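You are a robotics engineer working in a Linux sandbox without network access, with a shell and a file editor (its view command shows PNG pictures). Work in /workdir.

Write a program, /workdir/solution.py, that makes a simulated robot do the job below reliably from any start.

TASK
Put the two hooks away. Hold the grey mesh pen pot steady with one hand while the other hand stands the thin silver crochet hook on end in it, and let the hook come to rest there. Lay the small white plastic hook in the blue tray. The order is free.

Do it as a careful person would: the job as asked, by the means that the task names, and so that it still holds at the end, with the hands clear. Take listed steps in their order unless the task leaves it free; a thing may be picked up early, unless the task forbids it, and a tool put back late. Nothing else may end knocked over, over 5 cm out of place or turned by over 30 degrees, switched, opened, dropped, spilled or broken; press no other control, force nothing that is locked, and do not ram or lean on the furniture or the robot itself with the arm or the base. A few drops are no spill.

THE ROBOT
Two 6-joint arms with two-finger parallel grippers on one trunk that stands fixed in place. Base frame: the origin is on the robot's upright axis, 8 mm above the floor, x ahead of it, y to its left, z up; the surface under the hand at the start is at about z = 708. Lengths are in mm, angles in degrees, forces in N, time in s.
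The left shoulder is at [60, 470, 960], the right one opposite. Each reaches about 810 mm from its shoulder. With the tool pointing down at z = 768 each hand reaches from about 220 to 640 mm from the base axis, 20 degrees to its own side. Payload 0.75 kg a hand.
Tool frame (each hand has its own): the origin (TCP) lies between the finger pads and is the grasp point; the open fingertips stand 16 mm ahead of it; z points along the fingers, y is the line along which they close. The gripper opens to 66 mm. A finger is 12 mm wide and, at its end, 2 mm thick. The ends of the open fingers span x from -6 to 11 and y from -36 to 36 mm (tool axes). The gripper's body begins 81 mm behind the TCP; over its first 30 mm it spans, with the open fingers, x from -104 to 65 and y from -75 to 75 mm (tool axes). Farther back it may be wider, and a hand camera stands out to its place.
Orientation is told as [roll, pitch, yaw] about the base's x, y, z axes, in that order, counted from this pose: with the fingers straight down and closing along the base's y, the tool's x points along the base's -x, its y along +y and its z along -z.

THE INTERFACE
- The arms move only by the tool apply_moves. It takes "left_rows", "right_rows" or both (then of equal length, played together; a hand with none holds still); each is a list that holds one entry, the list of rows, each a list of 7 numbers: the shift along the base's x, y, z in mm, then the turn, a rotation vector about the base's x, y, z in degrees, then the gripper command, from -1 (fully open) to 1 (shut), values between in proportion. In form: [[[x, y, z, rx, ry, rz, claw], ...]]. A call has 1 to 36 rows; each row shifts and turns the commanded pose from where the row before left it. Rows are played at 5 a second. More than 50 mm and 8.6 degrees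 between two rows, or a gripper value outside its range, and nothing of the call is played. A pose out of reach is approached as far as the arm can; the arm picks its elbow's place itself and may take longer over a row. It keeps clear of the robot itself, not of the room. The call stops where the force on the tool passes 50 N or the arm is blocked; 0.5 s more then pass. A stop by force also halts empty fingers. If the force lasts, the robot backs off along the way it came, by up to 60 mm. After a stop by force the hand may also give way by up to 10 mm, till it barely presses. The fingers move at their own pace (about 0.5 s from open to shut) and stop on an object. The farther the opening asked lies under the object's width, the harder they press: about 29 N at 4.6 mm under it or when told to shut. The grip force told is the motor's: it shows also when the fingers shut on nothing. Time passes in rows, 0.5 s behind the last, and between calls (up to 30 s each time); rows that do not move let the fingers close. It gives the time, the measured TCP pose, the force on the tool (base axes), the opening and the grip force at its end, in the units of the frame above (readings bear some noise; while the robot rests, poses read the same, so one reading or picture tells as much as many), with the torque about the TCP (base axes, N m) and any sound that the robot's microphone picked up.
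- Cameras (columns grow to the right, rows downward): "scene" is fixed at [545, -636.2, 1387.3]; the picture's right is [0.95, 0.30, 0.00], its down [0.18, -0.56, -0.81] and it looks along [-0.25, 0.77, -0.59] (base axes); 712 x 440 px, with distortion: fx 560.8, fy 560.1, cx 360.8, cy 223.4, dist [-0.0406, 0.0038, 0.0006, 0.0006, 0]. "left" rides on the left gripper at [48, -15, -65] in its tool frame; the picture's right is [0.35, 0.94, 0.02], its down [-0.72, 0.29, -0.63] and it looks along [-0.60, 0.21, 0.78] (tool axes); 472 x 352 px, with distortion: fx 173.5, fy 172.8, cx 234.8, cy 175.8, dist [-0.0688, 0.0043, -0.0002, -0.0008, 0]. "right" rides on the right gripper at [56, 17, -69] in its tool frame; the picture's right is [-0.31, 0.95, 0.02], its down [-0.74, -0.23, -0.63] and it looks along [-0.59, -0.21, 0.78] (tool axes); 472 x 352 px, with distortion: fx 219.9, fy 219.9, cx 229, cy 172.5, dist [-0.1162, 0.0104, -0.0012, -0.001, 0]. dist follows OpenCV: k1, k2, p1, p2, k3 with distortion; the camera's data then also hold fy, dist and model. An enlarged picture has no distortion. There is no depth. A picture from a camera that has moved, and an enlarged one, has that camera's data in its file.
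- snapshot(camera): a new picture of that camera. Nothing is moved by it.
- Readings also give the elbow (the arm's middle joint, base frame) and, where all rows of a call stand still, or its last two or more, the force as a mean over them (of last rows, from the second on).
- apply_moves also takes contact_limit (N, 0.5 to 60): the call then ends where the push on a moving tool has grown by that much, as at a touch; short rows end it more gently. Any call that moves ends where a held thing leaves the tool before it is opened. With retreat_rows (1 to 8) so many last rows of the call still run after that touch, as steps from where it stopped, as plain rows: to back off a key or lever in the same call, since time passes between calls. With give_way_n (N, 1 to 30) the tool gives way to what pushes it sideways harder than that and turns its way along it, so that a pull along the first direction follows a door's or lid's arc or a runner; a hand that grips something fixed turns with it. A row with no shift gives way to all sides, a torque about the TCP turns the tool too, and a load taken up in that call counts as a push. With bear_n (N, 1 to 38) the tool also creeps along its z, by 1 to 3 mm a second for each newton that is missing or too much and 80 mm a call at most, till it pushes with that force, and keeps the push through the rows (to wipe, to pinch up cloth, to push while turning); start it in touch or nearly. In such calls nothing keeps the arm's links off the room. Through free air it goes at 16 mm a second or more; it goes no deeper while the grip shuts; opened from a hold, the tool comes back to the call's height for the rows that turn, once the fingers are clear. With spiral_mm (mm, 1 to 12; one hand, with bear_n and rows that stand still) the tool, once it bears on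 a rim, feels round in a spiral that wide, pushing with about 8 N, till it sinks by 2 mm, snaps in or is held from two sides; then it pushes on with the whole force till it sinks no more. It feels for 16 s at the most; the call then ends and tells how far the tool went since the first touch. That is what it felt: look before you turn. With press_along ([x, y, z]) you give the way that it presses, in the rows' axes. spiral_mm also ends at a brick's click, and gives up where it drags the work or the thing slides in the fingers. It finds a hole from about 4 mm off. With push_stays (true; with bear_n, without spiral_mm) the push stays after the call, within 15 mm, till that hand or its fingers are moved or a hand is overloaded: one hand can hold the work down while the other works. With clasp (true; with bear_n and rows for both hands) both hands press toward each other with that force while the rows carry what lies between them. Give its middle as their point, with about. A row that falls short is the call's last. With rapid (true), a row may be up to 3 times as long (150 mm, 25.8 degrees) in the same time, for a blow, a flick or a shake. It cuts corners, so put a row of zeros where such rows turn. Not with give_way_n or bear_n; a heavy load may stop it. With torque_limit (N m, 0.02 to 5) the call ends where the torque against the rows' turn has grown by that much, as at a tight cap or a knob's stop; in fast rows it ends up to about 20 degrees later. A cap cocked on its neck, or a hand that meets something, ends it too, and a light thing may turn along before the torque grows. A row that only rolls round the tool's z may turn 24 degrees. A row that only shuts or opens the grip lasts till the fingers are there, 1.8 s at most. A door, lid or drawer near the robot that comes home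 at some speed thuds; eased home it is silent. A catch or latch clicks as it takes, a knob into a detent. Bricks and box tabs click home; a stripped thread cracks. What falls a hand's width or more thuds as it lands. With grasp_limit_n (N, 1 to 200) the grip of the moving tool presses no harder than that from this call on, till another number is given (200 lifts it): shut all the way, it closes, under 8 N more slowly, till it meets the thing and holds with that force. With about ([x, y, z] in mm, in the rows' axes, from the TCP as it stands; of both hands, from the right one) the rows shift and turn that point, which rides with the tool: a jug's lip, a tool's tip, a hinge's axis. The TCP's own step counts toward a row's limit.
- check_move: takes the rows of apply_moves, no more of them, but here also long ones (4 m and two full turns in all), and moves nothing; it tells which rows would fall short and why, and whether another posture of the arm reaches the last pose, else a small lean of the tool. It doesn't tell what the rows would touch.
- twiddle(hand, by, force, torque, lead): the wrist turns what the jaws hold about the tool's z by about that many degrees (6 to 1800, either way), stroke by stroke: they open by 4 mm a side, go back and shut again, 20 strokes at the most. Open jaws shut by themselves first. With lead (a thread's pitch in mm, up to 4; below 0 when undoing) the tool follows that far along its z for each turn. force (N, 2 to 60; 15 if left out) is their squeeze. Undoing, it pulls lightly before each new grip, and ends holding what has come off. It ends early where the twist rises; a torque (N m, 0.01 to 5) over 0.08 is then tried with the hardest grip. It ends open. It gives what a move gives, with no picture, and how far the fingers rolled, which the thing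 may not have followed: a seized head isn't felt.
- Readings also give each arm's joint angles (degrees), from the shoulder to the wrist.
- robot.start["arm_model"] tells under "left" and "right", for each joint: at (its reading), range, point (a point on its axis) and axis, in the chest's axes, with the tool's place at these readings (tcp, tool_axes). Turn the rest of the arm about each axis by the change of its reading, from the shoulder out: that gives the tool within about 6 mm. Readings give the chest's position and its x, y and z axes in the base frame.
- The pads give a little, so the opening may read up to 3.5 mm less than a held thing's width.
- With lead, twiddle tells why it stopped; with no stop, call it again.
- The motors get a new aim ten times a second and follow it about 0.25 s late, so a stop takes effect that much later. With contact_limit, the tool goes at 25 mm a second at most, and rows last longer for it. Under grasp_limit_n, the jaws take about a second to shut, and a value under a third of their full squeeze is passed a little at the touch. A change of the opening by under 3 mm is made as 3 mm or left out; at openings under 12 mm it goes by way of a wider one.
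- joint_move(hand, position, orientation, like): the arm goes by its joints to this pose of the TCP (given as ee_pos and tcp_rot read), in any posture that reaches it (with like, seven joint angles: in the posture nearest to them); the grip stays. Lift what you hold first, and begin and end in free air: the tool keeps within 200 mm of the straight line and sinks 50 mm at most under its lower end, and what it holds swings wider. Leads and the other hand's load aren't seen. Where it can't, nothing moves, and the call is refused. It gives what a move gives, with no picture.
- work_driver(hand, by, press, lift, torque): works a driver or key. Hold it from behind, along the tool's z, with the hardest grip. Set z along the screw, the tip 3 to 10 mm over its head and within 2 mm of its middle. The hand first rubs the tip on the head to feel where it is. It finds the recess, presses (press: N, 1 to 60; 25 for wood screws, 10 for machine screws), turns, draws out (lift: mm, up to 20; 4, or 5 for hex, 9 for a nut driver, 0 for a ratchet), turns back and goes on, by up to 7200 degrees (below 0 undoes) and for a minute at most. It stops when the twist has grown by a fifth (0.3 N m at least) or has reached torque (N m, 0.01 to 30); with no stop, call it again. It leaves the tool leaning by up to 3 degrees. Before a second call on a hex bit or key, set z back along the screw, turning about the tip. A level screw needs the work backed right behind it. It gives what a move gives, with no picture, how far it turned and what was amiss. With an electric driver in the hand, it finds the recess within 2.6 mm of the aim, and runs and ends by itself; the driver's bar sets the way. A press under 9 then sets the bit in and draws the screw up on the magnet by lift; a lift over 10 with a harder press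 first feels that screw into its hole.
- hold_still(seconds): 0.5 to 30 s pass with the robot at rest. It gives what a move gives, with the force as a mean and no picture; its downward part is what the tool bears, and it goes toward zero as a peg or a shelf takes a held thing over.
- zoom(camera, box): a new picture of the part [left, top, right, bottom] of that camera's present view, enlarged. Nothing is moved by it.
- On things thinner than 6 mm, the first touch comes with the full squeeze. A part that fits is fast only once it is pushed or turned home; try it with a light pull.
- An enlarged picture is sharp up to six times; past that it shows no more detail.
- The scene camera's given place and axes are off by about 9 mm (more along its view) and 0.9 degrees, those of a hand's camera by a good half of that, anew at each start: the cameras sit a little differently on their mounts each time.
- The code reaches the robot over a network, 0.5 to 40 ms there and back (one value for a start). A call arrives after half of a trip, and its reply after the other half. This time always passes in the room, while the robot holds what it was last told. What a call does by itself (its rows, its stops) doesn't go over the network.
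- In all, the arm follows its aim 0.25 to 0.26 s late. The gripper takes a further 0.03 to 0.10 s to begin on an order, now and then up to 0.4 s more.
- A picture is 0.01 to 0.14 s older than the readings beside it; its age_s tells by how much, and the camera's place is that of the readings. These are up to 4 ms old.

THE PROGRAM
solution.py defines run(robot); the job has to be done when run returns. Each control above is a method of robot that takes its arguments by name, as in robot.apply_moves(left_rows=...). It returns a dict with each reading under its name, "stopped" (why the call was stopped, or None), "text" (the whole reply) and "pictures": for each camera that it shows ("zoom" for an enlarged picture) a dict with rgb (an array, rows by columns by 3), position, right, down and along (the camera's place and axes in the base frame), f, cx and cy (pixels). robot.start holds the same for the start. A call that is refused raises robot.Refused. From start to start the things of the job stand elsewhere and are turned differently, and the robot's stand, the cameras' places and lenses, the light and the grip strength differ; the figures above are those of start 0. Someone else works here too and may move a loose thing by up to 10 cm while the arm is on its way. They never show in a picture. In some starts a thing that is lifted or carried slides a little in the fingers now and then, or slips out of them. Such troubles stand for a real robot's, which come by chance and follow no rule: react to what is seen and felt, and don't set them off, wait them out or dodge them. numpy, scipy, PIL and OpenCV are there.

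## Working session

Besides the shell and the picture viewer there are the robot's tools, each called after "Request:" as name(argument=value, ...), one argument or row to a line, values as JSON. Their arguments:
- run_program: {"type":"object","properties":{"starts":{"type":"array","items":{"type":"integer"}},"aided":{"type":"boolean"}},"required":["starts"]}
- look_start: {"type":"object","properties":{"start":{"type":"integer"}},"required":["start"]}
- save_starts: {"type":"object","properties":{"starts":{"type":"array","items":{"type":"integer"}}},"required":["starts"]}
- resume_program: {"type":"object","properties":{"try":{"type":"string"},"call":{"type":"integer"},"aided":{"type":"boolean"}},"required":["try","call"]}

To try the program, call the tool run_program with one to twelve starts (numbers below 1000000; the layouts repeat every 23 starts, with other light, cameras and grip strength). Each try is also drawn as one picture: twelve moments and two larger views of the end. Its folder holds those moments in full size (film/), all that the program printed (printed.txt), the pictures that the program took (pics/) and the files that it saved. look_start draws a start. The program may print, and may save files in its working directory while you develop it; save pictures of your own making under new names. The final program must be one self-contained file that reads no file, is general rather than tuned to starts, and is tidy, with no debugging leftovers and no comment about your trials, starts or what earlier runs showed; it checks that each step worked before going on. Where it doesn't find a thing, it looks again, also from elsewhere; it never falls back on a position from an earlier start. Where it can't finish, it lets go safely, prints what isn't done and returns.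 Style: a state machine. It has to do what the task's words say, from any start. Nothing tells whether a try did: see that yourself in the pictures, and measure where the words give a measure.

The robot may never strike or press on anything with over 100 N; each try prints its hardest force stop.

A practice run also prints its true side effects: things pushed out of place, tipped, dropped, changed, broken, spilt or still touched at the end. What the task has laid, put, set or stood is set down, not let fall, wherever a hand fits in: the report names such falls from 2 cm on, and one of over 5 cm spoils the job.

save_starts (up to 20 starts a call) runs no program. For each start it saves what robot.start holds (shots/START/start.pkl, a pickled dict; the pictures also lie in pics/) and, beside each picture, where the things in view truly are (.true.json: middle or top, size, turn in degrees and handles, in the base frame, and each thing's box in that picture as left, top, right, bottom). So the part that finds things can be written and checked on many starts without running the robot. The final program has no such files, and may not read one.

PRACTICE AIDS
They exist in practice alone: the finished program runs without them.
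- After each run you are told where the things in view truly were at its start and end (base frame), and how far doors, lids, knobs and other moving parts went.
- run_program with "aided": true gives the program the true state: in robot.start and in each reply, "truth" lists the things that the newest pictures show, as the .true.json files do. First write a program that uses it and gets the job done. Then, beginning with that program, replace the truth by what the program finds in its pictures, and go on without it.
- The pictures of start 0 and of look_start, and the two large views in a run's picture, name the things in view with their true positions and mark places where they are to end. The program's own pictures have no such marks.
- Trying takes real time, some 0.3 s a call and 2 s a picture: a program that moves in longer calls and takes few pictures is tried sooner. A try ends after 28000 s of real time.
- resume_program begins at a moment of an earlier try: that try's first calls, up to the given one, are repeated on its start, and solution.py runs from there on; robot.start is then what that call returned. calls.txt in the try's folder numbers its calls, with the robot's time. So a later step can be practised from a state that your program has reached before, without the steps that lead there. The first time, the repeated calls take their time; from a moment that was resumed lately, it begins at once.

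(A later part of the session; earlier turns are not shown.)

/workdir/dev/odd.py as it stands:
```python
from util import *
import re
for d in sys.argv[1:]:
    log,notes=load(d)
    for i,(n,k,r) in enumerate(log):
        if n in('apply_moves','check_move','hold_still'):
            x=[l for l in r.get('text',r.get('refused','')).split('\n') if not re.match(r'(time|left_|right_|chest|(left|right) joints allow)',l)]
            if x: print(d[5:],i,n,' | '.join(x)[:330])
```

Request:
run_program(
  starts=[0,2,3,4,5,17],
  aided=true,
)

```text
start 0: the program ran to its end; ended at 1220 s after 839 calls; force stops 0; side effects: none; picture: runs/012_start0/film.png
truly, at the start (base frame, mm): pen pot middle [298.0, -66.0, 758.0], turned -126.0 degrees; crochet hook middle [622.0, 141.0, 710.0], turned -93.0 degrees; pot top [298.0, -66.0, 712.0], turned -126.0 degrees; white printed hook middle [523.0, 181.0, 723.0], turned 51.0 degrees; blue parts tray top [450.0, 10.0, 710.0], turned 156.0 degrees; blue parts tray middle [450.0, 10.0, 720.0], turned -114.0 degrees; press handle middle [461.0, -350.0, 842.0], slid to -0.0 (shut 0.0, open 42.0); press heater switch middle [462.0, -252.0, 739.0], turned to -12.0 degrees (shut -12.0, open 12.0); press cord middle [541.0, -205.0, 726.0]; press plug middle [598.0, -127.0, 747.0], turned -41.0 degrees
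truly, at the end (base frame, mm): pen pot middle [281.0, -63.0, 758.0], turned -99.0 degrees; crochet hook middle [628.0, 134.0, 710.0], turned -79.0 degrees; pot top [281.0, -63.0, 712.0], turned -99.0 degrees; white printed hook middle [451.0, 6.0, 727.0], turned 37.0 degrees; blue parts tray top [450.0, 10.0, 710.0], turned 156.0 degrees; dryer start key middle [319.0, -423.0, 747.0], slid to -0.0 (shut 0.0, open 1.0); dryer heat dial middle [239.0, -516.0, 757.0], turned to 0.0 degrees (shut 0.0, open 90.0); blue mounting block middle [346.0, -375.0, 717.0], turned -41.0 degrees; press handle middle [461.0, -350.0, 842.0], slid to -0.0 (shut 0.0, open 42.0); spool dryer middle [336.0, -528.0, 743.0], turned -41.0 degrees; dryer lid middle [358.0, -542.0, 783.0], turned to -0.0 degrees (shut 0.0, open 100.0); grey filament spool middle [362.0, -544.0, 736.0], turned -121.0 degrees; insert press middle [466.0, -330.0, 809.0], turned -41.0 degrees; press heater switch middle [462.0, -252.0, 739.0], turned to -12.0 degrees (shut -12.0, open 12.0); purple mounting block middle [485.0, -471.0, 717.0], turned -41.0 degrees; filament guide tube middle [356.0, -704.0, 911.0]
truly, parts that move: press handle slides from 0 (shut) to 42 (open) mm: -0 at the start, -0 to -0 on the way, -0 at the end; press heater switch turns from -12 (shut) to 12 (open) degrees: -12 at the start, -12 to -12 on the way, -12 at the end; dryer start key slides from 0 (shut) to 1 (open) mm: -0 at the start, -0 to -0 on the way, -0 at the end; dryer heat dial turns from 0 (shut) to 90 (open) degrees: 0 at the start, 0 to 0 on the way, 0 at the end; dryer lid turns from 0 (shut) to 100 (open) degrees: -0 at the start, -0 to -0 on the way, -0 at the end; light strip switch turns from -12 (shut) to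 12 (open) degrees: 12 at the start, 12 to 12 on the way, 12 at the end; heat key slides from 0 (shut) to 1 (open) mm: -0 at the start, -0 to -0 on the way, -0 at the end; kitchen scale tare button slides from 0 (shut) to 2 (open) mm: -0 at the start, -0 to -0 on the way, -0 at the end
Not done: the crochet hook does not stand in the pen pot. Reason: the crochet hook is not where it was seen.

start 2: the program ran to its end; ended at 1414 s after 1015 calls; force stops 1, the hardest at 50 N; side effects: none; picture: runs/012_start2/film.png
truly, at the start (base frame, mm): pen pot middle [410.0, -107.0, 869.0], turned 72.0 degrees; crochet hook middle [437.0, 358.0, 819.0], turned 151.0 degrees; pot top [410.0, -107.0, 820.0], turned 72.0 degrees; white printed hook middle [332.0, 411.0, 832.0], turned -8.0 degrees; blue parts tray top [406.0, 129.0, 819.0], turned -91.0 degrees; blue parts tray middle [406.0, 129.0, 830.0], turned -1.0 degrees; kitchen scale tare button middle [560.0, 259.0, 836.0], slid to -0.0 (shut 0.0, open 2.0); plate cleaner bottle trigger middle [604.0, 543.0, 1009.0], turned to -0.0 degrees (shut 0.0, open 20.0); press heater switch middle [617.0, -64.0, 852.0], turned to -12.0 degrees (shut -12.0, open 12.0); plate cleaner bottle middle [574.0, 556.0, 936.0], turned 156.0 degrees; press plug middle [624.0, 146.0, 861.0], turned 5.0 degrees; kitchen scale middle [636.0, 337.0, 826.0], turned -77.0 degrees; press cord middle [642.0, 37.0, 837.0]; press handle middle [696.0, -144.0, 969.0], slid to -0.0 (shut 0.0, open 48.0); blue mounting block middle [568.0, -265.0, 827.0], turned 37.0 degrees; lid middle [670.0, 511.0, 859.0], turned -45.0 degrees
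truly, at the end (base frame, mm): pen pot middle [450.0, -87.0, 869.0], turned 64.0 degrees; crochet hook middle [421.0, -35.0, 819.0], turned 63.0 degrees; pot top [450.0, -87.0, 820.0], turned 64.0 degrees; white printed hook middle [406.0, 127.0, 836.0], turned -7.0 degrees; blue parts tray top [406.0, 128.0, 819.0], turned -91.0 degrees; blue parts tray middle [406.0, 128.0, 830.0], turned -1.0 degrees; kitchen scale tare button middle [560.0, 259.0, 836.0], slid to -0.0 (shut 0.0, open 2.0); blue mounting block middle [568.0, -265.0, 827.0], turned 37.0 degrees; plate cleaner bottle middle [574.0, 556.0, 936.0], turned 156.0 degrees; plate cleaner bottle trigger middle [604.0, 543.0, 1009.0], turned to -0.0 degrees (shut 0.0, open 20.0)
truly, parts that move: kitchen scale tare button slides from 0 (shut) to 2 (open) mm: -0 at the start, -0 to -0 on the way, -0 at the end; plate cleaner bottle trigger turns from 0 (shut) to 20 (open) degrees: -0 at the start, -0 to -0 on the way, -0 at the end; press heater switch turns from -12 (shut) to 12 (open) degrees: -12 at the start, -12 to -12 on the way, -12 at the end; press handle slides from 0 (shut) to 48 (open) mm: -0 at the start, -0 to -0 on the way, -0 at the end; dryer heat dial turns from 0 (shut) to 90 (open) degrees: 0 at the start, 0 to 0 on the way, 0 at the end; brass insert slides from 0 (shut) to 6 (open) mm: 0 at the start, 0 to 0 on the way, 0 at the end; dryer start key slides from 0 (shut) to 2 (open) mm: -0 at the start, -0 to -0 on the way, -0 at the end; dryer lid turns from 0 (shut) to 100 (open) degrees: -0 at the start, -0 to -0 on the way, -0 at the end
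Not done: the crochet hook does not stand in the pen pot. Reason: a thing was not found or is out of reach.

start 3: the program ran to its end; ended at 251 s after 164 calls; force stops 0; side effects: none; picture: runs/012_start3/film.png
truly, at the start (base frame, mm): pen pot middle [369.0, -120.0, 873.0], turned 8.0 degrees; crochet hook middle [350.0, 376.0, 821.0], turned -61.0 degrees; pot top [369.0, -120.0, 822.0], turned 8.0 degrees; white printed hook middle [337.0, 157.0, 835.0], turned 132.0 degrees; blue parts tray top [476.0, 144.0, 822.0], turned -165.0 degrees; press heater switch middle [586.0, -77.0, 854.0], turned to -12.0 degrees (shut -12.0, open 12.0); blue parts tray middle [475.0, 144.0, 833.0], turned -75.0 degrees; press cord middle [611.0, 24.0, 839.0]; press handle middle [664.0, -157.0, 970.0], slid to -0.0 (shut 0.0, open 48.0); press plug middle [595.0, 133.0, 863.0], turned 4.0 degrees; insert press middle [652.0, -137.0, 933.0], turned 4.0 degrees; kitchen scale tare button middle [542.0, 268.0, 838.0], slid to -0.0 (shut 0.0, open 2.0); blue mounting block middle [591.0, -270.0, 829.0], turned 4.0 degrees; dryer plug middle [691.0, 139.0, 863.0], turned 4.0 degrees
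truly, at the end (base frame, mm): pen pot middle [373.0, -122.0, 873.0], turned 6.0 degrees; crochet hook middle [363.0, -147.0, 888.0], turned 19.0 degrees; pot top [373.0, -122.0, 822.0], turned 6.0 degrees; white printed hook middle [476.0, 145.0, 840.0], turned 131.0 degrees; blue parts tray top [476.0, 144.0, 822.0], turned -165.0 degrees; blue parts tray middle [476.0, 144.0, 833.0], turned -75.0 degrees; kitchen scale tare button middle [542.0, 268.0, 838.0], slid to -0.0 (shut 0.0, open 2.0); dryer start key middle [608.0, -330.0, 863.0], slid to -0.0 (shut 0.0, open 2.0); blue mounting block middle [591.0, -270.0, 829.0], turned 4.0 degrees; plate cleaner bottle middle [556.0, 556.0, 938.0], turned -168.0 degrees
truly, parts that move: press heater switch turns from -12 (shut) to 12 (open) degrees: -12 at the start, -12 to -12 on the way, -12 at the end; press handle slides from 0 (shut) to 48 (open) mm: -0 at the start, -0 to -0 on the way, -0 at the end; kitchen scale tare button slides from 0 (shut) to 2 (open) mm: -0 at the start, -0 to -0 on the way, -0 at the end; dryer start key slides from 0 (shut) to 2 (open) mm: -0 at the start, -0 to -0 on the way, -0 at the end; dryer lid turns from 0 (shut) to 100 (open) degrees: -0 at the start, -0 to -0 on the way, -0 at the end; dryer heat dial turns from 0 (shut) to 90 (open) degrees: 0 at the start, 0 to 0 on the way, 0 at the end; brass insert slides from 0 (shut) to 6 (open) mm: 0 at the start, 0 to 0 on the way, 0 at the end

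start 4: the program ran to its end; ended at 367 s after 225 calls; force stops 0; side effects: none; picture: runs/012_start4/film.png
truly, at the start (base frame, mm): pen pot middle [411.0, 42.0, 771.0], turned -34.0 degrees; crochet hook middle [399.0, 481.0, 729.0], turned 38.0 degrees; pot top [411.0, 42.0, 730.0], turned -34.0 degrees; white printed hook middle [296.0, 427.0, 740.0], turned 151.0 degrees; blue parts tray top [444.0, 221.0, 729.0], turned -85.0 degrees; plate cleaner bottle trigger middle [580.0, 508.0, 897.0], turned to -0.0 degrees (shut 0.0, open 20.0); plate cleaner bottle middle [554.0, 520.0, 833.0], turned 156.0 degrees; press heater switch middle [549.0, 34.0, 759.0], turned to -12.0 degrees (shut -12.0, open 12.0); blue parts tray middle [444.0, 221.0, 739.0], turned 5.0 degrees; press handle middle [613.0, -41.0, 862.0], slid to -0.0 (shut 0.0, open 42.0); kitchen scale tare button middle [518.0, 330.0, 745.0], slid to -0.0 (shut 0.0, open 2.0); press cord middle [577.0, 122.0, 745.0]; blue mounting block middle [542.0, -137.0, 736.0], turned 0.0 degrees; press plug middle [569.0, 219.0, 766.0], turned 0.0 degrees; insert press middle [603.0, -22.0, 828.0], turned 0.0 degrees; kitchen scale middle [597.0, 386.0, 735.0], turned -87.0 degrees
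truly, at the end (base frame, mm): pen pot middle [407.0, 34.0, 771.0], turned -28.0 degrees; crochet hook middle [416.0, 58.0, 785.0], turned 172.0 degrees; pot top [407.0, 34.0, 730.0], turned -28.0 degrees; white printed hook middle [446.0, 220.0, 744.0], turned 152.0 degrees; blue parts tray top [444.0, 221.0, 729.0], turned -85.0 degrees; blue parts tray middle [444.0, 221.0, 739.0], turned 5.0 degrees; kitchen scale tare button middle [518.0, 330.0, 745.0], slid to -0.0 (shut 0.0, open 2.0); dryer heat dial middle [555.0, -314.0, 776.0], turned to 0.0 degrees (shut 0.0, open 90.0); dryer start key middle [554.0, -190.0, 766.0], slid to -0.0 (shut 0.0, open 1.0); plate cleaner bottle middle [554.0, 520.0, 833.0], turned 156.0 degrees; press plug middle [569.0, 219.0, 766.0], turned 0.0 degrees; plate cleaner bottle trigger middle [580.0, 508.0, 897.0], turned to -0.0 degrees (shut 0.0, open 20.0)
truly, parts that move: plate cleaner bottle trigger turns from 0 (shut) to 20 (open) degrees: -0 at the start, -0 to -0 on the way, -0 at the end; press heater switch turns from -12 (shut) to 12 (open) degrees: -12 at the start, -12 to -12 on the way, -12 at the end; press handle slides from 0 (shut) to 42 (open) mm: -0 at the start, -0 to -0 on the way, -0 at the end; kitchen scale tare button slides from 0 (shut) to 2 (open) mm: -0 at the start, -0 to -0 on the way, -0 at the end; dryer heat dial turns from 0 (shut) to 90 (open) degrees: 0 at the start, 0 to 0 on the way, 0 at the end; dryer lid turns from 0 (shut) to 100 (open) degrees: -0 at the start, -0 to -0 on the way, -0 at the end; light strip switch turns from -12 (shut) to 12 (open) degrees: 12 at the start, 12 to 12 on the way, 12 at the end; brass insert slides from 0 (shut) to 5 (open) mm: 0 at the start, 0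 to 0 on the way, 0 at the end

start 5: the program ran to its end; ended at 255 s after 157 calls; force stops 0; side effects: crochet hook on the floor; crochet hook was dropped, not set down; picture: runs/012_start5/film.png
truly, at the start (base frame, mm): pen pot middle [361.0, -43.0, 833.0], turned 125.0 degrees; crochet hook middle [353.0, 443.0, 789.0], turned -8.0 degrees; pot top [361.0, -43.0, 790.0], turned 125.0 degrees; white printed hook middle [345.0, 318.0, 801.0], turned -120.0 degrees; blue parts tray top [456.0, 209.0, 789.0], turned -69.0 degrees; plate cleaner bottle trigger middle [559.0, 509.0, 971.0], turned to -0.0 degrees (shut 0.0, open 20.0); dryer heat dial middle [621.0, -425.0, 840.0], turned to 0.0 degrees (shut 0.0, open 90.0); plate cleaner bottle middle [536.0, 489.0, 901.0], turned -139.0 degrees; blue parts tray middle [456.0, 209.0, 800.0], turned 21.0 degrees; kitchen scale tare button middle [545.0, 281.0, 806.0], slid to -0.0 (shut 0.0, open 2.0); spool dryer middle [704.0, -360.0, 825.0], turned 4.0 degrees; model dial middle [717.0, -558.0, 850.0], turned to 0.0 degrees (shut 0.0, open 90.0); blue mounting block middle [594.0, -235.0, 796.0], turned 4.0 degrees; dryer lid middle [732.0, -353.0, 868.0], turned to -0.0 degrees (shut 0.0, open 100.0); kitchen scale middle [629.0, 343.0, 795.0], turned -86.0 degrees; grey filament spool middle [737.0, -353.0, 817.0], turned -76.0 degrees
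truly, at the end (base frame, mm): pen pot middle [363.0, -45.0, 833.0], turned 123.0 degrees; crochet hook middle [256.0, -99.0, 33.0], turned -120.0 degrees; pot top [363.0, -45.0, 790.0], turned 123.0 degrees; white printed hook middle [458.0, 207.0, 804.0], turned -106.0 degrees; blue parts tray top [456.0, 209.0, 789.0], turned -69.0 degrees; blue parts tray middle [456.0, 209.0, 800.0], turned 21.0 degrees; plate cleaner bottle middle [536.0, 489.0, 901.0], turned -139.0 degrees; kitchen scale tare button middle [545.0, 281.0, 806.0], slid to -0.0 (shut 0.0, open 2.0); plate cleaner bottle trigger middle [559.0, 509.0, 971.0], turned to -0.0 degrees (shut 0.0, open 20.0)
truly, parts that move: plate cleaner bottle trigger turns from 0 (shut) to 20 (open) degrees: -0 at the start, -0 to -0 on the way, -0 at the end; dryer heat dial turns from 0 (shut) to 90 (open) degrees: 0 at the start, 0 to 0 on the way, 0 at the end; kitchen scale tare button slides from 0 (shut) to 2 (open) mm: -0 at the start, -0 to -0 on the way, -0 at the end; model dial turns from 0 (shut) to 90 (open) degrees: 0 at the start, 0 to 0 on the way, 0 at the end; dryer lid turns from 0 (shut) to 100 (open) degrees: -0 at the start, -0 to -0 on the way, -0 at the end; press handle slides from 0 (shut) to 46 (open) mm: -0 at the start, -0 to -0 on the way, -0 at the end; press heater switch turns from -12 (shut) to 12 (open) degrees: -12 at the start, -12 to -12 on the way, -12 at the end; dryer start key slides from 0 (shut) to 2 (open) mm: -0 at the start, -0 to -0 on the way, -0 at the end

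start 17: the program ran to its end; ended at 384 s after 208 calls; force stops 0; side effects: none; picture: runs/012_start17/film.png
truly, at the start (base frame, mm): pen pot middle [363.0, 46.0, 852.0], turned 148.0 degrees; crochet hook middle [387.0, 438.0, 804.0], turned -101.0 degrees; pot top [363.0, 46.0, 806.0], turned 148.0 degrees; white printed hook middle [265.0, 363.0, 817.0], turned 99.0 degrees; blue parts tray top [407.0, 254.0, 805.0], turned 143.0 degrees; plate cleaner bottle trigger middle [548.0, 525.0, 991.0], turned to -0.0 degrees (shut 0.0, open 20.0); press heater switch middle [556.0, -20.0, 837.0], turned to -12.0 degrees (shut -12.0, open 12.0); blue parts tray middle [407.0, 254.0, 816.0], turned -127.0 degrees; plate cleaner bottle middle [523.0, 545.0, 920.0], turned 141.0 degrees; press cord middle [588.0, 77.0, 822.0]; press plug middle [579.0, 185.0, 846.0], turned 0.0 degrees; press handle middle [627.0, -104.0, 951.0], slid to -0.0 (shut 0.0, open 47.0); insert press middle [617.0, -83.0, 914.0], turned 0.0 degrees; blue mounting block middle [549.0, -209.0, 812.0], turned 0.0 degrees; kitchen scale tare button middle [535.0, 321.0, 822.0], slid to -0.0 (shut 0.0, open 2.0); teal glue applicator middle [590.0, 594.0, 838.0], turned -56.0 degrees
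truly, at the end (base frame, mm): pen pot middle [360.0, 44.0, 852.0], turned 149.0 degrees; crochet hook middle [381.0, 59.0, 867.0], turned -9.0 degrees; pot top [360.0, 44.0, 806.0], turned 149.0 degrees; white printed hook middle [411.0, 252.0, 821.0], turned 99.0 degrees; blue parts tray top [408.0, 254.0, 805.0], turned 143.0 degrees; blue parts tray middle [408.0, 254.0, 816.0], turned -127.0 degrees; plate cleaner bottle trigger middle [548.0, 525.0, 991.0], turned to -0.0 degrees (shut 0.0, open 20.0); plate cleaner bottle middle [523.0, 545.0, 920.0], turned 141.0 degrees; dryer start key middle [562.0, -269.0, 846.0], slid to -0.0 (shut 0.0, open 2.0); dryer heat dial middle [563.0, -406.0, 856.0], turned to 0.0 degrees (shut 0.0, open 90.0); blue mounting block middle [549.0, -209.0, 812.0], turned 0.0 degrees; press plug middle [579.0, 185.0, 846.0], turned 0.0 degrees
truly, parts that move: plate cleaner bottle trigger turns from 0 (shut) to 20 (open) degrees: -0 at the start, -0 to -0 on the way, -0 at the end; press heater switch turns from -12 (shut) to 12 (open) degrees: -12 at the start, -12 to -12 on the way, -12 at the end; press handle slides from 0 (shut) to 47 (open) mm: -0 at the start, -0 to -0 on the way, -0 at the end; kitchen scale tare button slides from 0 (shut) to 2 (open) mm: -0 at the start, -0 to -0 on the way, -0 at the end; dryer start key slides from 0 (shut) to 2 (open) mm: -0 at the start, -0 to -0 on the way, -0 at the end; brass insert slides from 0 (shut) to 5 (open) mm: 0 at the start, 0 to 0 on the way, 0 at the end; dryer heat dial turns from 0 (shut) to 90 (open) degrees: 0 at the start, 0 to 0 on the way, 0 at the end
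```

```bash
cd /workdir; cat > dev/o.sh <<'EOF'
#!/bin/bash
# o.sh run from to  : condensed log
awk -v a=${2:-0} -v b=${3:-99999} '{n=substr($1,2,length($1)-2)+0} n>=a&&n<=b' /workdir/runs/$1/out.txt | grep -v -E "sight_tray|best to look|\] search |\] confirm " | sed -e 's/ up\[0. 0. 1.\]//; s/===========//; s/  */ /g' | cut -c1-${4:-200}
EOF
chmod +x dev/o.sh; dev/o.sh 012_start5 95; python3 dev/odd.py runs/012_start*; tail -qn1 runs/012_start*/out.txt
```

```text
[95] examine scene 15 -> <pen pot [367.1 -42.8 833.5] yaw0 s94.3 sc0.75 err [6.1 0.2 0.5]> 
[96] examine scene 15 -> <white hook [460. 212.9 800.5] yaw-106 s94.3 sc0.54 err [ 2. 5.9 -3.5]> 
[97] examine scene 15 -> <crochet hook [357.4 444.5 788.6] yaw112 s94.3 sc0.61 err [ 4.4 1.5 -0.4]> 
[97] survey -> State.CHOOSE t=160.6
[97] choose -> State.HOLD_POT t=160.6
[97] best to grasp the pen pot -> <pose [397.1 -64.7 885.6] z[-0.1 -0.1 -1. ] gap28 cost1.3> 
[100] examine right 24 -> <pen pot [360.7 -41.7 833.1] yaw0 s93.6 sc0.77 err [-0.3 1.3 0.1]> 
[100] best to grasp the pen pot -> <pose [390.6 -63.4 884.9] z[-0.1 -0.1 -1. ] gap28 cost1.3> 
[103] last_look right Pot -> <pen pot [361.4 -42.1 833.1] yaw0 s93.6 sc0.76 err [0.4 0.9 0.1]> 
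[105] reach_for right Pot 35 -> <pose [391.2 -63.9 884.9] z[-0.1 -0.1 -1. ] gap28 cost1.3> q[50.3 45.7 48.7 1.1 95.9 5.1]
[107] close_on 7 -> None gap 3.2 at [392.3 -65.7 880.4]
[107] hold_pot -> State.PICK_CROCHET_HOOK t=180.1
[107] best to grasp the crochet hook -> <pose [378.6 392.3 801.4] z[-0.2 0.4 -0.9] gap26 cost1.3> 
[110] examine left 24 -> <crochet hook [356.8 448.4 788.6] yaw112 s93.6 sc0.62 err [ 3.8 5.4 -0.4]> 
[110] best to grasp the crochet hook -> <pose [377.6 396.5 801.4] z[-0.2 0.4 -0.9] gap26 cost1.3> 
[113] last_look left CrochetHook -> <crochet hook [358.2 448.9 788.6] yaw112 s93.6 sc0.66 err [ 5.2 5.9 -0.4]> 
[115] reach_for left CrochetHook 35 -> <pose [379.6 397.2 801.4] z[-0.2 0.4 -0.9] gap26 cost1.3> q[-23.4 22.8 110.4 17.9 65.6 34.3]
[123] touch_down True off [1.6 0.8 0.8] steps [12. 2.8 2.5 2.5 2.3 -0. -0. 0.1] F [ 5.7 5.1 5.9 5.6 8.4 12.6 17.8 12.9]
[124] close_on 200 -> None gap 3.8 at [379.6 396.9 802.2]
[125] pick_crochet_hook -> State.STAND_CROCHET_HOOK t=198.9
[125] best to stand the crochet hook in the pot -> <pose [321.7 -54.5 901. ] z[ 1. -0.2 -0.3] gap22 cost1.1> 
[134] peek above rod err [3.2 2.2 4. ] [1002.0, 1124.0] pot [364.0, -45.0, 833.0] 123.0 0 gap 3.5
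[138] touch_down True off [-32.1 -31.2 219. ] steps [ 0.1 -0. 1.5] F [ 5.2 4.7 3.2 -5.4]
[142] stand_crochet_hook -> State.RELEASE_POT t=231.6
[146] release_pot -> State.SURVEY t=240.3
[150] follow_tray scene -> True [458.6 212.4 786.3] L124.5 err [2.6 3.4 0.2]
[151] examine scene 15 -> <pen pot [369.2 -44.2 833.4] yaw0 s94.2 sc0.76 err [6.2 0.8 0.4]> 
[152] examine scene 15 -> <white hook [460.1 213.2 800.5] yaw-106 s94.2 sc0.54 err [ 2.1 6.2 -3.5]> 
[155] examine right 24 -> <pen pot [362.2 -43.9 833.3] yaw0 s93.9 sc0.72 err [-0.8 1.1 0.3]> 
[157] rod_in_pot right -> True 
[157] survey -> State.CHOOSE t=254.6
[157] choose -> State.DONE t=254.6
[157] real 315 cpu 42
012_start2 131 apply_moves heard: thud | stopped in row 2 (left hand): the held thing left the tool; the commanded pose is now the measured one
012_start2 165 apply_moves right hand out of reach, approached as far as the arm can: row 20 (row 20: the arm would meet the other arm; short by 11.0 mm and 3.0 degrees) | stops so far: 1, the hardest at 50 N | stopped in row 21 (right hand): the force on the tool passed its limit at 50 N (the readings are from after the stop) (hand on the other arm); the
012_start2 166 apply_moves stops so far: 1, the hardest at 50 N
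012_start2 167 apply_moves stops so far: 1, the hardest at 50 N
012_start2 168 apply_moves stops so far: 1, the hardest at 50 N
012_start2 169 apply_moves stops so far: 1, the hardest at 50 N
012_start2 170 apply_moves stops so far: 1, the hardest at 50 N
012_start2 171 apply_moves stops so far: 1, the hardest at 50 N
012_start2 192 apply_moves stops so far: 1, the hardest at 50 N
012_start2 193 apply_moves stops so far: 1, the hardest at 50 N
012_start2 194 apply_moves stops so far: 1, the hardest at 50 N
012_start2 204 apply_moves stops so far: 1, the hardest at 50 N
012_start2 205 apply_moves stops so far: 1, the hardest at 50 N
012_start2 206 apply_moves stops so far: 1, the hardest at 50 N
012_start2 207 apply_moves stops so far: 1, the hardest at 50 N
012_start2 228 apply_moves stops so far: 1, the hardest at 50 N
012_start2 229 apply_moves stops so far: 1, the hardest at 50 N
012_start2 230 apply_moves stops so far: 1, the hardest at 50 N
012_start2 240 apply_moves stops so far: 1, the hardest at 50 N
012_start2 241 apply_moves stops so far: 1, the hardest at 50 N
012_start2 242 apply_moves stops so far: 1, the hardest at 50 N
012_start2 243 apply_moves stops so far: 1, the hardest at 50 N
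012_start2 254 apply_moves stops so far: 1, the hardest at 50 N
012_start2 255 apply_moves stops so far: 1, the hardest at 50 N
012_start2 256 apply_moves stops so far: 1, the hardest at 50 N
012_start2 257 apply_moves stops so far: 1, the hardest at 50 N
012_start2 259 apply_moves stops so far: 1, the hardest at 50 N
012_start2 260 apply_moves stops so far: 1, the hardest at 50 N
012_start2 262 apply_moves stops so far: 1, the hardest at 50 N
012_start2 263 apply_moves stops so far: 1, the hardest at 50 N
012_start2 264 apply_moves stops so far: 1, the hardest at 50 N
012_start2 265 apply_moves stops so far: 1, the hardest at 50 N
012_start2 266 apply_moves stops so far: 1, the hardest at 50 N
012_start2 267 apply_moves stops so far: 1, the hardest at 50 N
012_start2 268 apply_moves stops so far: 1, the hardest at 50 N
012_start2 270 apply_moves stops so far: 1, the hardest at 50 N
012_start2 271 apply_moves stops so far: 1, the hardest at 50 N
012_start2 272 apply_moves stops so far: 1, the hardest at 50 N
012_start2 273 apply_moves stops so far: 1, the hardest at 50 N
012_start2 274 apply_moves stops so far: 1, the hardest at 50 N
012_start2 275 apply_moves stops so far: 1, the hardest at 50 N
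012_start2 289 apply_moves stops so far: 1, the hardest at 50 N
012_start2 290 apply_moves stops so far: 1, the hardest at 50 N
012_start2 308 apply_moves stops so far: 1, the hardest at 50 N
012_start2 309 apply_moves stops so far: 1, the hardest at 50 N
012_start2 310 apply_moves stops so far: 1, the hardest at 50 N
012_start2 311 apply_moves stops so far: 1, the hardest at 50 N
012_start2 320 apply_moves stops so far: 1, the hardest at 50 N
012_start2 321 apply_moves stops so far: 1, the hardest at 50 N
012_start2 322 apply_moves stops so far: 1, the hardest at 50 N
012_start2 323 apply_moves stops so far: 1, the hardest at 50 N
012_start2 341 apply_moves stops so far: 1, the hardest at 50 N
012_start2 342 apply_moves stops so far: 1, the hardest at 50 N
012_start2 343 apply_moves stops so far: 1, the hardest at 50 N
012_start2 361 apply_moves stops so far: 1, the hardest at 50 N
012_start2 362 apply_moves stops so far: 1, the hardest at 50 N
012_start2 363 apply_moves stops so far: 1, the hardest at 50 N
012_start2 365 apply_moves stops so far: 1, the hardest at 50 N
012_start2 366 apply_moves stops so far: 1, the hardest at 50 N
012_start2 367 apply_moves stops so far: 1, the hardest at 50 N
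012_start2 369 apply_moves stops so far: 1, the hardest at 50 N
012_start2 370 apply_moves stops so far: 1, the hardest at 50 N
012_start2 371 apply_moves stops so far: 1, the hardest at 50 N
012_start2 372 apply_moves stops so far: 1, the hardest at 50 N
012_start2 373 apply_moves stops so far: 1, the hardest at 50 N
012_start2 374 apply_moves stops so far: 1, the hardest at 50 N
012_start2 375 apply_moves stops so far: 1, the hardest at 50 N
012_start2 376 apply_moves stops so far: 1, the hardest at 50 N
012_start2 377 apply_moves stops so far: 1, the hardest at 50 N
012_start2 378 apply_moves stops so far: 1, the hardest at 50 N
012_start2 380 apply_moves stops so far: 1, the hardest at 50 N
012_start2 381 apply_moves stops so far: 1, the hardest at 50 N
012_start2 382 apply_moves stops so far: 1, the hardest at 50 N
012_start2 383 apply_moves stops so far: 1, the hardest at 50 N
012_start2 384 apply_moves stops so far: 1, the hardest at 50 N
012_start2 385 apply_moves stops so far: 1, the hardest at 50 N
012_start2 400 apply_moves stops so far: 1, the hardest at 50 N
012_start2 401 apply_moves stops so far: 1, the hardest at 50 N
012_start2 424 apply_moves stops so far: 1, the hardest at 50 N
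012_start2 425 apply_moves stops so far: 1, the hardest at 50 N
012_start2 426 apply_moves stops so far: 1, the hardest at 50 N
012_start2 450 apply_moves stops so far: 1, the hardest at 50 N
012_start2 451 apply_moves stops so far: 1, the hardest at 50 N
012_start2 452 apply_moves stops so far: 1, the hardest at 50 N
012_start2 466 apply_moves stops so far: 1, the hardest at 50 N
012_start2 467 apply_moves stops so far: 1, the hardest at 50 N
012_start2 468 apply_moves stops so far: 1, the hardest at 50 N
012_start2 487 apply_moves stops so far: 1, the hardest at 50 N
012_start2 488 apply_moves stops so far: 1, the hardest at 50 N
012_start2 489 apply_moves stops so far: 1, the hardest at 50 N
012_start2 490 apply_moves stops so far: 1, the hardest at 50 N
012_start2 503 apply_moves stops so far: 1, the hardest at 50 N
012_start2 504 apply_moves stops so far: 1, the hardest at 50 N
012_start2 515 apply_moves stops so far: 1, the hardest at 50 N
012_start2 516 apply_moves stops so far: 1, the hardest at 50 N
012_start2 517 apply_moves stops so far: 1, the hardest at 50 N
012_start2 518 apply_moves stops so far: 1, the hardest at 50 N
012_start2 533 apply_moves stops so far: 1, the hardest at 50 N
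012_start2 534 apply_moves stops so far: 1, the hardest at 50 N
012_start2 535 apply_moves stops so far: 1, the hardest at 50 N
012_start2 536 apply_moves stops so far: 1, the hardest at 50 N
012_start2 546 apply_moves stops so far: 1, the hardest at 50 N
012_start2 547 apply_moves stops so far: 1, the hardest at 50 N
012_start2 548 apply_moves stops so far: 1, the hardest at 50 N
012_start2 560 apply_moves stops so far: 1, the hardest at 50 N
012_start2 561 apply_moves stops so far: 1, the hardest at 50 N
012_start2 562 apply_moves stops so far: 1, the hardest at 50 N
012_start2 564 apply_moves stops so far: 1, the hardest at 50 N
012_start2 565 apply_moves stops so far: 1, the hardest at 50 N
012_start2 567 apply_moves stops so far: 1, the hardest at 50 N
012_start2 568 apply_moves stops so far: 1, the hardest at 50 N
012_start2 569 apply_moves stops so far: 1, the hardest at 50 N
012_start2 570 apply_moves stops so far: 1, the hardest at 50 N
012_start2 571 apply_moves stops so far: 1, the hardest at 50 N
012_start2 572 apply_moves stops so far: 1, the hardest at 50 N
012_start2 573 apply_moves stops so far: 1, the hardest at 50 N
012_start2 574 apply_moves stops so far: 1, the hardest at 50 N
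012_start2 576 apply_moves stops so far: 1, the hardest at 50 N
012_start2 577 apply_moves stops so far: 1, the hardest at 50 N
012_start2 578 apply_moves stops so far: 1, the hardest at 50 N
012_start2 579 apply_moves stops so far: 1, the hardest at 50 N
012_start2 580 apply_moves stops so far: 1, the hardest at 50 N
012_start2 581 apply_moves stops so far: 1, the hardest at 50 N
012_start2 595 apply_moves stops so far: 1, the hardest at 50 N
012_start2 596 apply_moves stops so far: 1, the hardest at 50 N
012_start2 612 apply_moves stops so far: 1, the hardest at 50 N
012_start2 613 apply_moves stops so far: 1, the hardest at 50 N
012_start2 614 apply_moves stops so far: 1, the hardest at 50 N
012_start2 634 apply_moves stops so far: 1, the hardest at 50 N
012_start2 635 apply_moves stops so far: 1, the hardest at 50 N
012_start2 636 apply_moves stops so far: 1, the hardest at 50 N
012_start2 645 apply_moves stops so far: 1, the hardest at 50 N
012_start2 646 apply_moves stops so far: 1, the hardest at 50 N
012_start2 647 apply_moves stops so far: 1, the hardest at 50 N
012_start2 659 apply_moves stops so far: 1, the hardest at 50 N
012_start2 660 apply_moves stops so far: 1, the hardest at 50 N
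012_start2 661 apply_moves stops so far: 1, the hardest at 50 N
012_start2 662 apply_moves stops so far: 1, the hardest at 50 N
012_start2 677 apply_moves stops so far: 1, the hardest at 50 N
012_start2 678 apply_moves stops so far: 1, the hardest at 50 N
012_start2 696 apply_moves stops so far: 1, the hardest at 50 N
012_start2 697 apply_moves stops so far: 1, the hardest at 50 N
012_start2 698 apply_moves stops so far: 1, the hardest at 50 N
012_start2 720 apply_moves stops so far: 1, the hardest at 50 N
012_start2 721 apply_moves stops so far: 1, the hardest at 50 N
012_start2 722 apply_moves stops so far: 1, the hardest at 50 N
012_start2 743 apply_moves stops so far: 1, the hardest at 50 N
012_start2 744 apply_moves stops so far: 1, the hardest at 50 N
012_start2 745 apply_moves stops so far: 1, the hardest at 50 N
012_start2 757 apply_moves stops so far: 1, the hardest at 50 N
012_start2 758 apply_moves stops so far: 1, the hardest at 50 N
012_start2 759 apply_moves stops so far: 1, the hardest at 50 N
012_start2 761 apply_moves stops so far: 1, the hardest at 50 N
012_start2 762 apply_moves stops so far: 1, the hardest at 50 N
012_start2 763 apply_moves stops so far: 1, the hardest at 50 N
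012_start2 765 apply_moves stops so far: 1, the hardest at 50 N
012_start2 766 apply_moves stops so far: 1, the hardest at 50 N
012_start2 767 apply_moves stops so far: 1, the hardest at 50 N
012_start2 768 apply_moves stops so far: 1, the hardest at 50 N
012_start2 769 apply_moves stops so far: 1, the hardest at 50 N
012_start2 770 apply_moves stops so far: 1, the hardest at 50 N
012_start2 771 apply_moves stops so far: 1, the hardest at 50 N
012_start2 772 apply_moves stops so far: 1, the hardest at 50 N
012_start2 774 apply_moves stops so far: 1, the hardest at 50 N
012_start2 775 apply_moves stops so far: 1, the hardest at 50 N
012_start2 776 apply_moves stops so far: 1, the hardest at 50 N
012_start2 777 apply_moves stops so far: 1, the hardest at 50 N
012_start2 778 apply_moves stops so far: 1, the hardest at 50 N
012_start2 779 apply_moves stops so far: 1, the hardest at 50 N
012_start2 793 apply_moves stops so far: 1, the hardest at 50 N
012_start2 794 apply_moves stops so far: 1, the hardest at 50 N
012_start2 803 apply_moves stops so far: 1, the hardest at 50 N
012_start2 804 apply_moves stops so far: 1, the hardest at 50 N
012_start2 805 apply_moves stops so far: 1, the hardest at 50 N
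012_start2 817 apply_moves stops so far: 1, the hardest at 50 N
012_start2 818 apply_moves stops so far: 1, the hardest at 50 N
012_start2 819 apply_moves stops so far: 1, the hardest at 50 N
012_start2 829 apply_moves stops so far: 1, the hardest at 50 N
012_start2 830 apply_moves stops so far: 1, the hardest at 50 N
012_start2 831 apply_moves stops so far: 1, the hardest at 50 N
012_start2 850 apply_moves stops so far: 1, the hardest at 50 N
012_start2 851 apply_moves stops so far: 1, the hardest at 50 N
012_start2 852 apply_moves stops so far: 1, the hardest at 50 N
012_start2 853 apply_moves stops so far: 1, the hardest at 50 N
012_start2 867 apply_moves stops so far: 1, the hardest at 50 N
012_start2 868 apply_moves stops so far: 1, the hardest at 50 N
012_start2 883 apply_moves stops so far: 1, the hardest at 50 N
012_start2 884 apply_moves stops so far: 1, the hardest at 50 N
012_start2 885 apply_moves stops so far: 1, the hardest at 50 N
012_start2 900 apply_moves stops so far: 1, the hardest at 50 N
012_start2 901 apply_moves stops so far: 1, the hardest at 50 N
012_start2 902 apply_moves stops so far: 1, the hardest at 50 N
012_start2 911 apply_moves stops so far: 1, the hardest at 50 N
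012_start2 912 apply_moves stops so far: 1, the hardest at 50 N
012_start2 913 apply_moves stops so far: 1, the hardest at 50 N
012_start2 931 apply_moves stops so far: 1, the hardest at 50 N
012_start2 932 apply_moves stops so far: 1, the hardest at 50 N
012_start2 933 apply_moves stops so far: 1, the hardest at 50 N
012_start2 934 apply_moves stops so far: 1, the hardest at 50 N
012_start2 948 apply_moves stops so far: 1, the hardest at 50 N
012_start2 949 apply_moves stops so far: 1, the hardest at 50 N
012_start2 966 apply_moves stops so far: 1, the hardest at 50 N
012_start2 967 apply_moves stops so far: 1, the hardest at 50 N
012_start2 968 apply_moves stops so far: 1, the hardest at 50 N
012_start2 975 apply_moves stops so far: 1, the hardest at 50 N
012_start2 976 apply_moves stops so far: 1, the hardest at 50 N
012_start2 977 apply_moves stops so far: 1, the hardest at 50 N
012_start2 996 apply_moves stops so far: 1, the hardest at 50 N
012_start2 997 apply_moves stops so far: 1, the hardest at 50 N
012_start2 998 apply_moves stops so far: 1, the hardest at 50 N
012_start2 1013 apply_moves stops so far: 1, the hardest at 50 N
012_start2 1014 apply_moves stops so far: 1, the hardest at 50 N
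012_start2 1015 apply_moves stops so far: 1, the hardest at 50 N
012_start3 126 apply_moves left hand out of reach, approached as far as the arm can: row 35 (row 35: the arm would meet the other arm; short by 4.0 mm and 2.0 degrees)
012_start3 127 apply_moves left hand out of reach, approached as far as the arm can: row 1 (row 1: the arm would meet the other arm; short by 9.0 mm and 4.0 degrees)
012_start4 131 apply_moves stopped in row 8 (left hand): the held thing left the tool; the commanded pose is now the measured one
012_start5 128 apply_moves left hand out of reach, approached as far as the arm can: row 6 (row 6: the arm would meet the other arm; short by 22.0 mm and 4.0 degrees)
012_start5 129 apply_moves left hand out of reach, approached as far as the arm can: row 1 (row 1: the arm would meet the other arm; short by 3.0 mm and 1.0 degrees)
012_start5 130 apply_moves left hand out of reach, approached as far as the arm can: row 1 (row 1: the arm would meet the other arm; short by 3.0 mm and 0.0 degrees)
012_start5 131 apply_moves left hand out of reach, approached as far as the arm can: row 2 (row 2: the arm would meet the other arm; short by 7.0 mm and 1.0 degrees)
012_start5 132 apply_moves left hand out of reach, approached as far as the arm can: row 1 (row 1: the arm would meet the other arm; short by 3.0 mm and 0.0 degrees)
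012_start5 135 apply_moves left hand out of reach, approached as far as the arm can: row 2 (row 2: the arm would meet the other arm; short by 6.0 mm and 0.0 degrees)
012_start5 139 apply_moves heard: thud
012_start5 140 hold_still heard: thud
[839] real 1600 cpu 428
[208] real 504 cpu 135
[1015] real 2025 cpu 653
[164] real 291 cpu 38
[225] real 432 cpu 59
[157] real 315 cpu 42
```

```bash
cd /workdir && sed -i 's/(time|left_/(time|stops so far|left_/' dev/odd.py; dev/o.sh 012_start2 104 170 170 | grep -v "examine scene 6"; echo; dev/o.sh 012_start4 112 175 170 | grep -v "examine scene 6"
```

```text
[105] last_look right Pot -> <pen pot [ 404.1 -108.2 869.7] yaw0 s105.9 sc0.71 err [-5.9 -1.2 0.7]> 
[107] reach_for right Pot 35 -> <pose [ 419.1 -147. 928.7] z[ 0. 0. -1.] gap28 cost3.0> q[41.2 26.3 73.2 0.1 80.6 26.2]
[109] close_on 7 -> None gap 4.5 at [ 418.3 -146.9 926.6]
[109] hold_pot -> State.PICK_CROCHET_HOOK t=192.8
[109] best to grasp the crochet hook -> <pose [440.1 410.5 835.9] z[-0. -0.3 -1. ] gap26 cost3.1> 
[112] examine left 24 -> <crochet hook [436.5 359.3 819.3] yaw-93 s105.9 sc0.53 err [-0.5 1.3 0.3]> 
[112] best to grasp the crochet hook -> <pose [439. 412.7 835.9] z[-0. -0.3 -1. ] gap26 cost3.4> 
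[115] last_look left CrochetHook -> <crochet hook [436.9 359.1 819.3] yaw-92 s105.9 sc0.63 err [-0.1 1.1 0.3]> 
[118] reach_for left CrochetHook 35 -> <pose [438.6 412.5 835.9] z[-0. -0.3 -1. ] gap26 cost3.4> q[ -1.3 15.3 112.6 -19.9 53.9 102.4]
[127] touch_down True off [ 1.1 0.1 -2.8] steps [12. 4.1 1.7 2.7 2.1 2.5 0.1 0.2 -0. ] F [ 5.5 5. 6.2 5.8 5.7 7.5 13.3 20.3 14.6]
[128] close_on 200 -> None gap 4.2 at [437.7 412.4 833.2]
[129] pick_crochet_hook -> State.STAND_CROCHET_HOOK t=213.0
[129] best to stand the crochet hook in the pot -> <pose [390.3 -74.3 938.8] z[ 1. -0.1 -0.3] gap22 cost2.8> 
[131] !! stand_crochet_hook -> Setback the left arm stopped in row 2 (left hand): the held thing left the tool; the commanded pose is now the measured one
[136] recover -> State.SURVEY t=233.6
[140] follow_tray scene -> True [404.3 127.7 816.8] L133.0 err [-1.7 -0.3 0.9]
[141] examine scene 15 -> <pen pot [ 410.4 -105.5 869.6] yaw0 s105.6 sc0.75 err [-1.6 4.5 0.6]> 
[142] examine scene 15 -> <white hook [401.2 125.4 832.7] yaw-7 s105.6 sc0.68 err [-4.8 -1.6 -3.3]> 
[143] examine scene 15 -> <crochet hook [422.3 360.7 819.3] yaw-57 s105.6 sc0.13 err [ 1.3 395.7 0.3]> 
[151] survey -> State.CHOOSE t=239.0
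[151] choose -> State.HOLD_POT t=239.0
[151] best to grasp the pen pot -> <pose [370.6 -94.6 927.5] z[-0.2 -0.6 -0.8] gap28 cost7.3> 
[154] examine left 24 -> <pen pot [ 406.9 -106.3 869.5] yaw0 s105.3 sc0.70 err [-5.1 3.7 0.5]> 
[154] best to grasp the pen pot -> <pose [367.3 -95.4 927.2] z[-0.2 -0.6 -0.8] gap28 cost7.5> 
[158] last_look left Pot -> <pen pot [ 406.6 -106.3 869.5] yaw0 s105.3 sc0.71 err [-5.4 3.7 0.5]> 
[161] reach_for left Pot 35 -> <pose [367. -95.5 927.2] z[-0.2 -0.6 -0.8] gap28 cost7.5> q[-53.2 46.3 47.9 -34.5 62.8 61.7]
[164] close_on 7 -> None gap 5.0 at [368.5 -94.7 926.1]
[164] hold_pot -> State.PICK_CROCHET_HOOK t=276.4
[164] best to grasp the crochet hook -> <pose [358.5 -33.7 832.1] z[ 0.4 -0.1 -0.9] gap26 cost6.9> 
[165] !! confirm right CrochetHook [ 1.1 0.6 1.3 -0.5 1.1 -1.9] -> Setback the right arm stopped in row 21 (right hand): the force on the tool passed its limit at 50 N (t
[165] !! reach_for right CrochetHook 35 -> Setback the right arm stopped in row 21 (right hand): the force on the tool passed its limit at 50 N (the readings are from aft
[165] !! pick_crochet_hook -> Setback the right arm stopped in row 21 (right hand): the force on the tool passed its limit at 50 N (the readings are from after the stop) 
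[168] recover -> State.SURVEY t=288.6

[112] reach_for right Pot 35 -> <pose [436.3 14.2 821.1] z[ 0.4 0.4 -0.9] gap28 cost9.3> q[53.5 42.1 72.1 -6.9 36.5 13.2]
[114] close_on 7 -> None gap 2.7 at [434.9 13.7 819.1]
[114] hold_pot -> State.PICK_CROCHET_HOOK t=180.9
[114] best to grasp the crochet hook -> <pose [358.9 503.1 741.1] z[ 0.3 -0.3 -0.9] gap26 cost9.3> 
[117] examine left 24 -> <crochet hook [402.8 482.6 728.3] yaw159 s88.9 sc0.62 err [ 3.8 1.6 -0.7]> 
[117] best to grasp the crochet hook -> <pose [358.7 501.5 741.1] z[ 0.3 -0.3 -0.9] gap26 cost10.1> 
[120] last_look left CrochetHook -> <crochet hook [402.8 482.7 728.3] yaw159 s88.9 sc0.71 err [ 3.8 1.7 -0.7]> 
[122] reach_for left CrochetHook 35 -> <pose [358.5 501.3 741.1] z[ 0.3 -0.2 -0.9] gap26 cost10.1> q[ 17.5 16.7 142.4 -75.2 20.7 -71.3]
[128] touch_down True off [-1.3 1.3 2.1] steps [15.7 3. 2.3 0.5 0.3 -0. ] F [ 6.8 8. 11.2 22.3 32.8 26.1]
[129] close_on 200 -> None gap 3.0 at [359.6 504. 742.9]
[130] pick_crochet_hook -> State.STAND_CROCHET_HOOK t=202.3
[130] best to stand the crochet hook in the pot -> <pose [402.7 76.5 829.8] z[-0.4 -0.9 -0.3] gap22 cost2.2> 
[131] !! stand_crochet_hook -> Setback the left arm stopped in row 8 (left hand): the held thing left the tool; the commanded pose is now the measured one
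[136] recover -> State.SURVEY t=218.8
[140] follow_tray scene -> True [445.5 220.9 726.2] L115.6 err [ 1.5 -0.1 -0.1]
[141] examine scene 15 -> <pen pot [413. 44.4 770.7] yaw0 s89.0 sc0.69 err [ 3. 5.4 -0.3]> 
[142] examine scene 15 -> <white hook [446.9 217.7 739.6] yaw152 s89.0 sc0.65 err [ 0.9 -2.3 -4.4]> 
[143] examine scene 15 -> <crochet hook [406.7 462.3 728.3] yaw150 s89.0 sc0.39 err [-2.3 3.3 -0.7]> 
[156] examine left 15 -> <crochet hook [408.4 457.7 728.3] yaw152 s89.0 sc0.51 err [-0.6 -1.3 -0.7]> 
[156] survey -> State.CHOOSE t=250.2
[156] choose -> State.HOLD_POT t=250.2
[156] best to grasp the pen pot -> <pose [381.4 28.4 816.9] z[-0.1 0.5 -0.9] gap28 cost9.6> 
[159] examine right 24 -> <pen pot [410.5 39.1 771.1] yaw0 s89.8 sc0.87 err [0.5 0.1 0.1]> 
[159] best to grasp the pen pot -> <pose [394.5 7.1 817.7] z[ 0.5 -0.1 -0.9] gap28 cost10.2> 
[164] last_look right Pot -> <pen pot [412.3 37.4 771.1] yaw0 s89.8 sc0.80 err [ 2.3 -1.6 0.1]> 
[169] reach_for right Pot 35 -> <pose [396.3 5.5 817.7] z[ 0.5 -0.1 -0.9] gap28 cost10.2> q[ 64.4 51.3 55.3 -31.4 70.2 -90.7]
[171] close_on 7 -> None gap 3.3 at [395.4 3. 815.7]
[171] hold_pot -> State.PICK_CROCHET_HOOK t=277.5
[171] best to grasp the crochet hook -> <pose [370.6 480.3 743.5] z[ 0.1 -0.2 -1. ] gap26 cost9.5> 
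[175] examine left 24 -> <crochet hook [412.2 460.8 728.4] yaw150 s89.8 sc0.68 err [ 3.2 1.8 -0.6]> 
[175] best to grasp the crochet hook -> <pose [370.7 486.1 741.1] z[ 0.3 -0.3 -0.9] gap26 cost7.9> 
```

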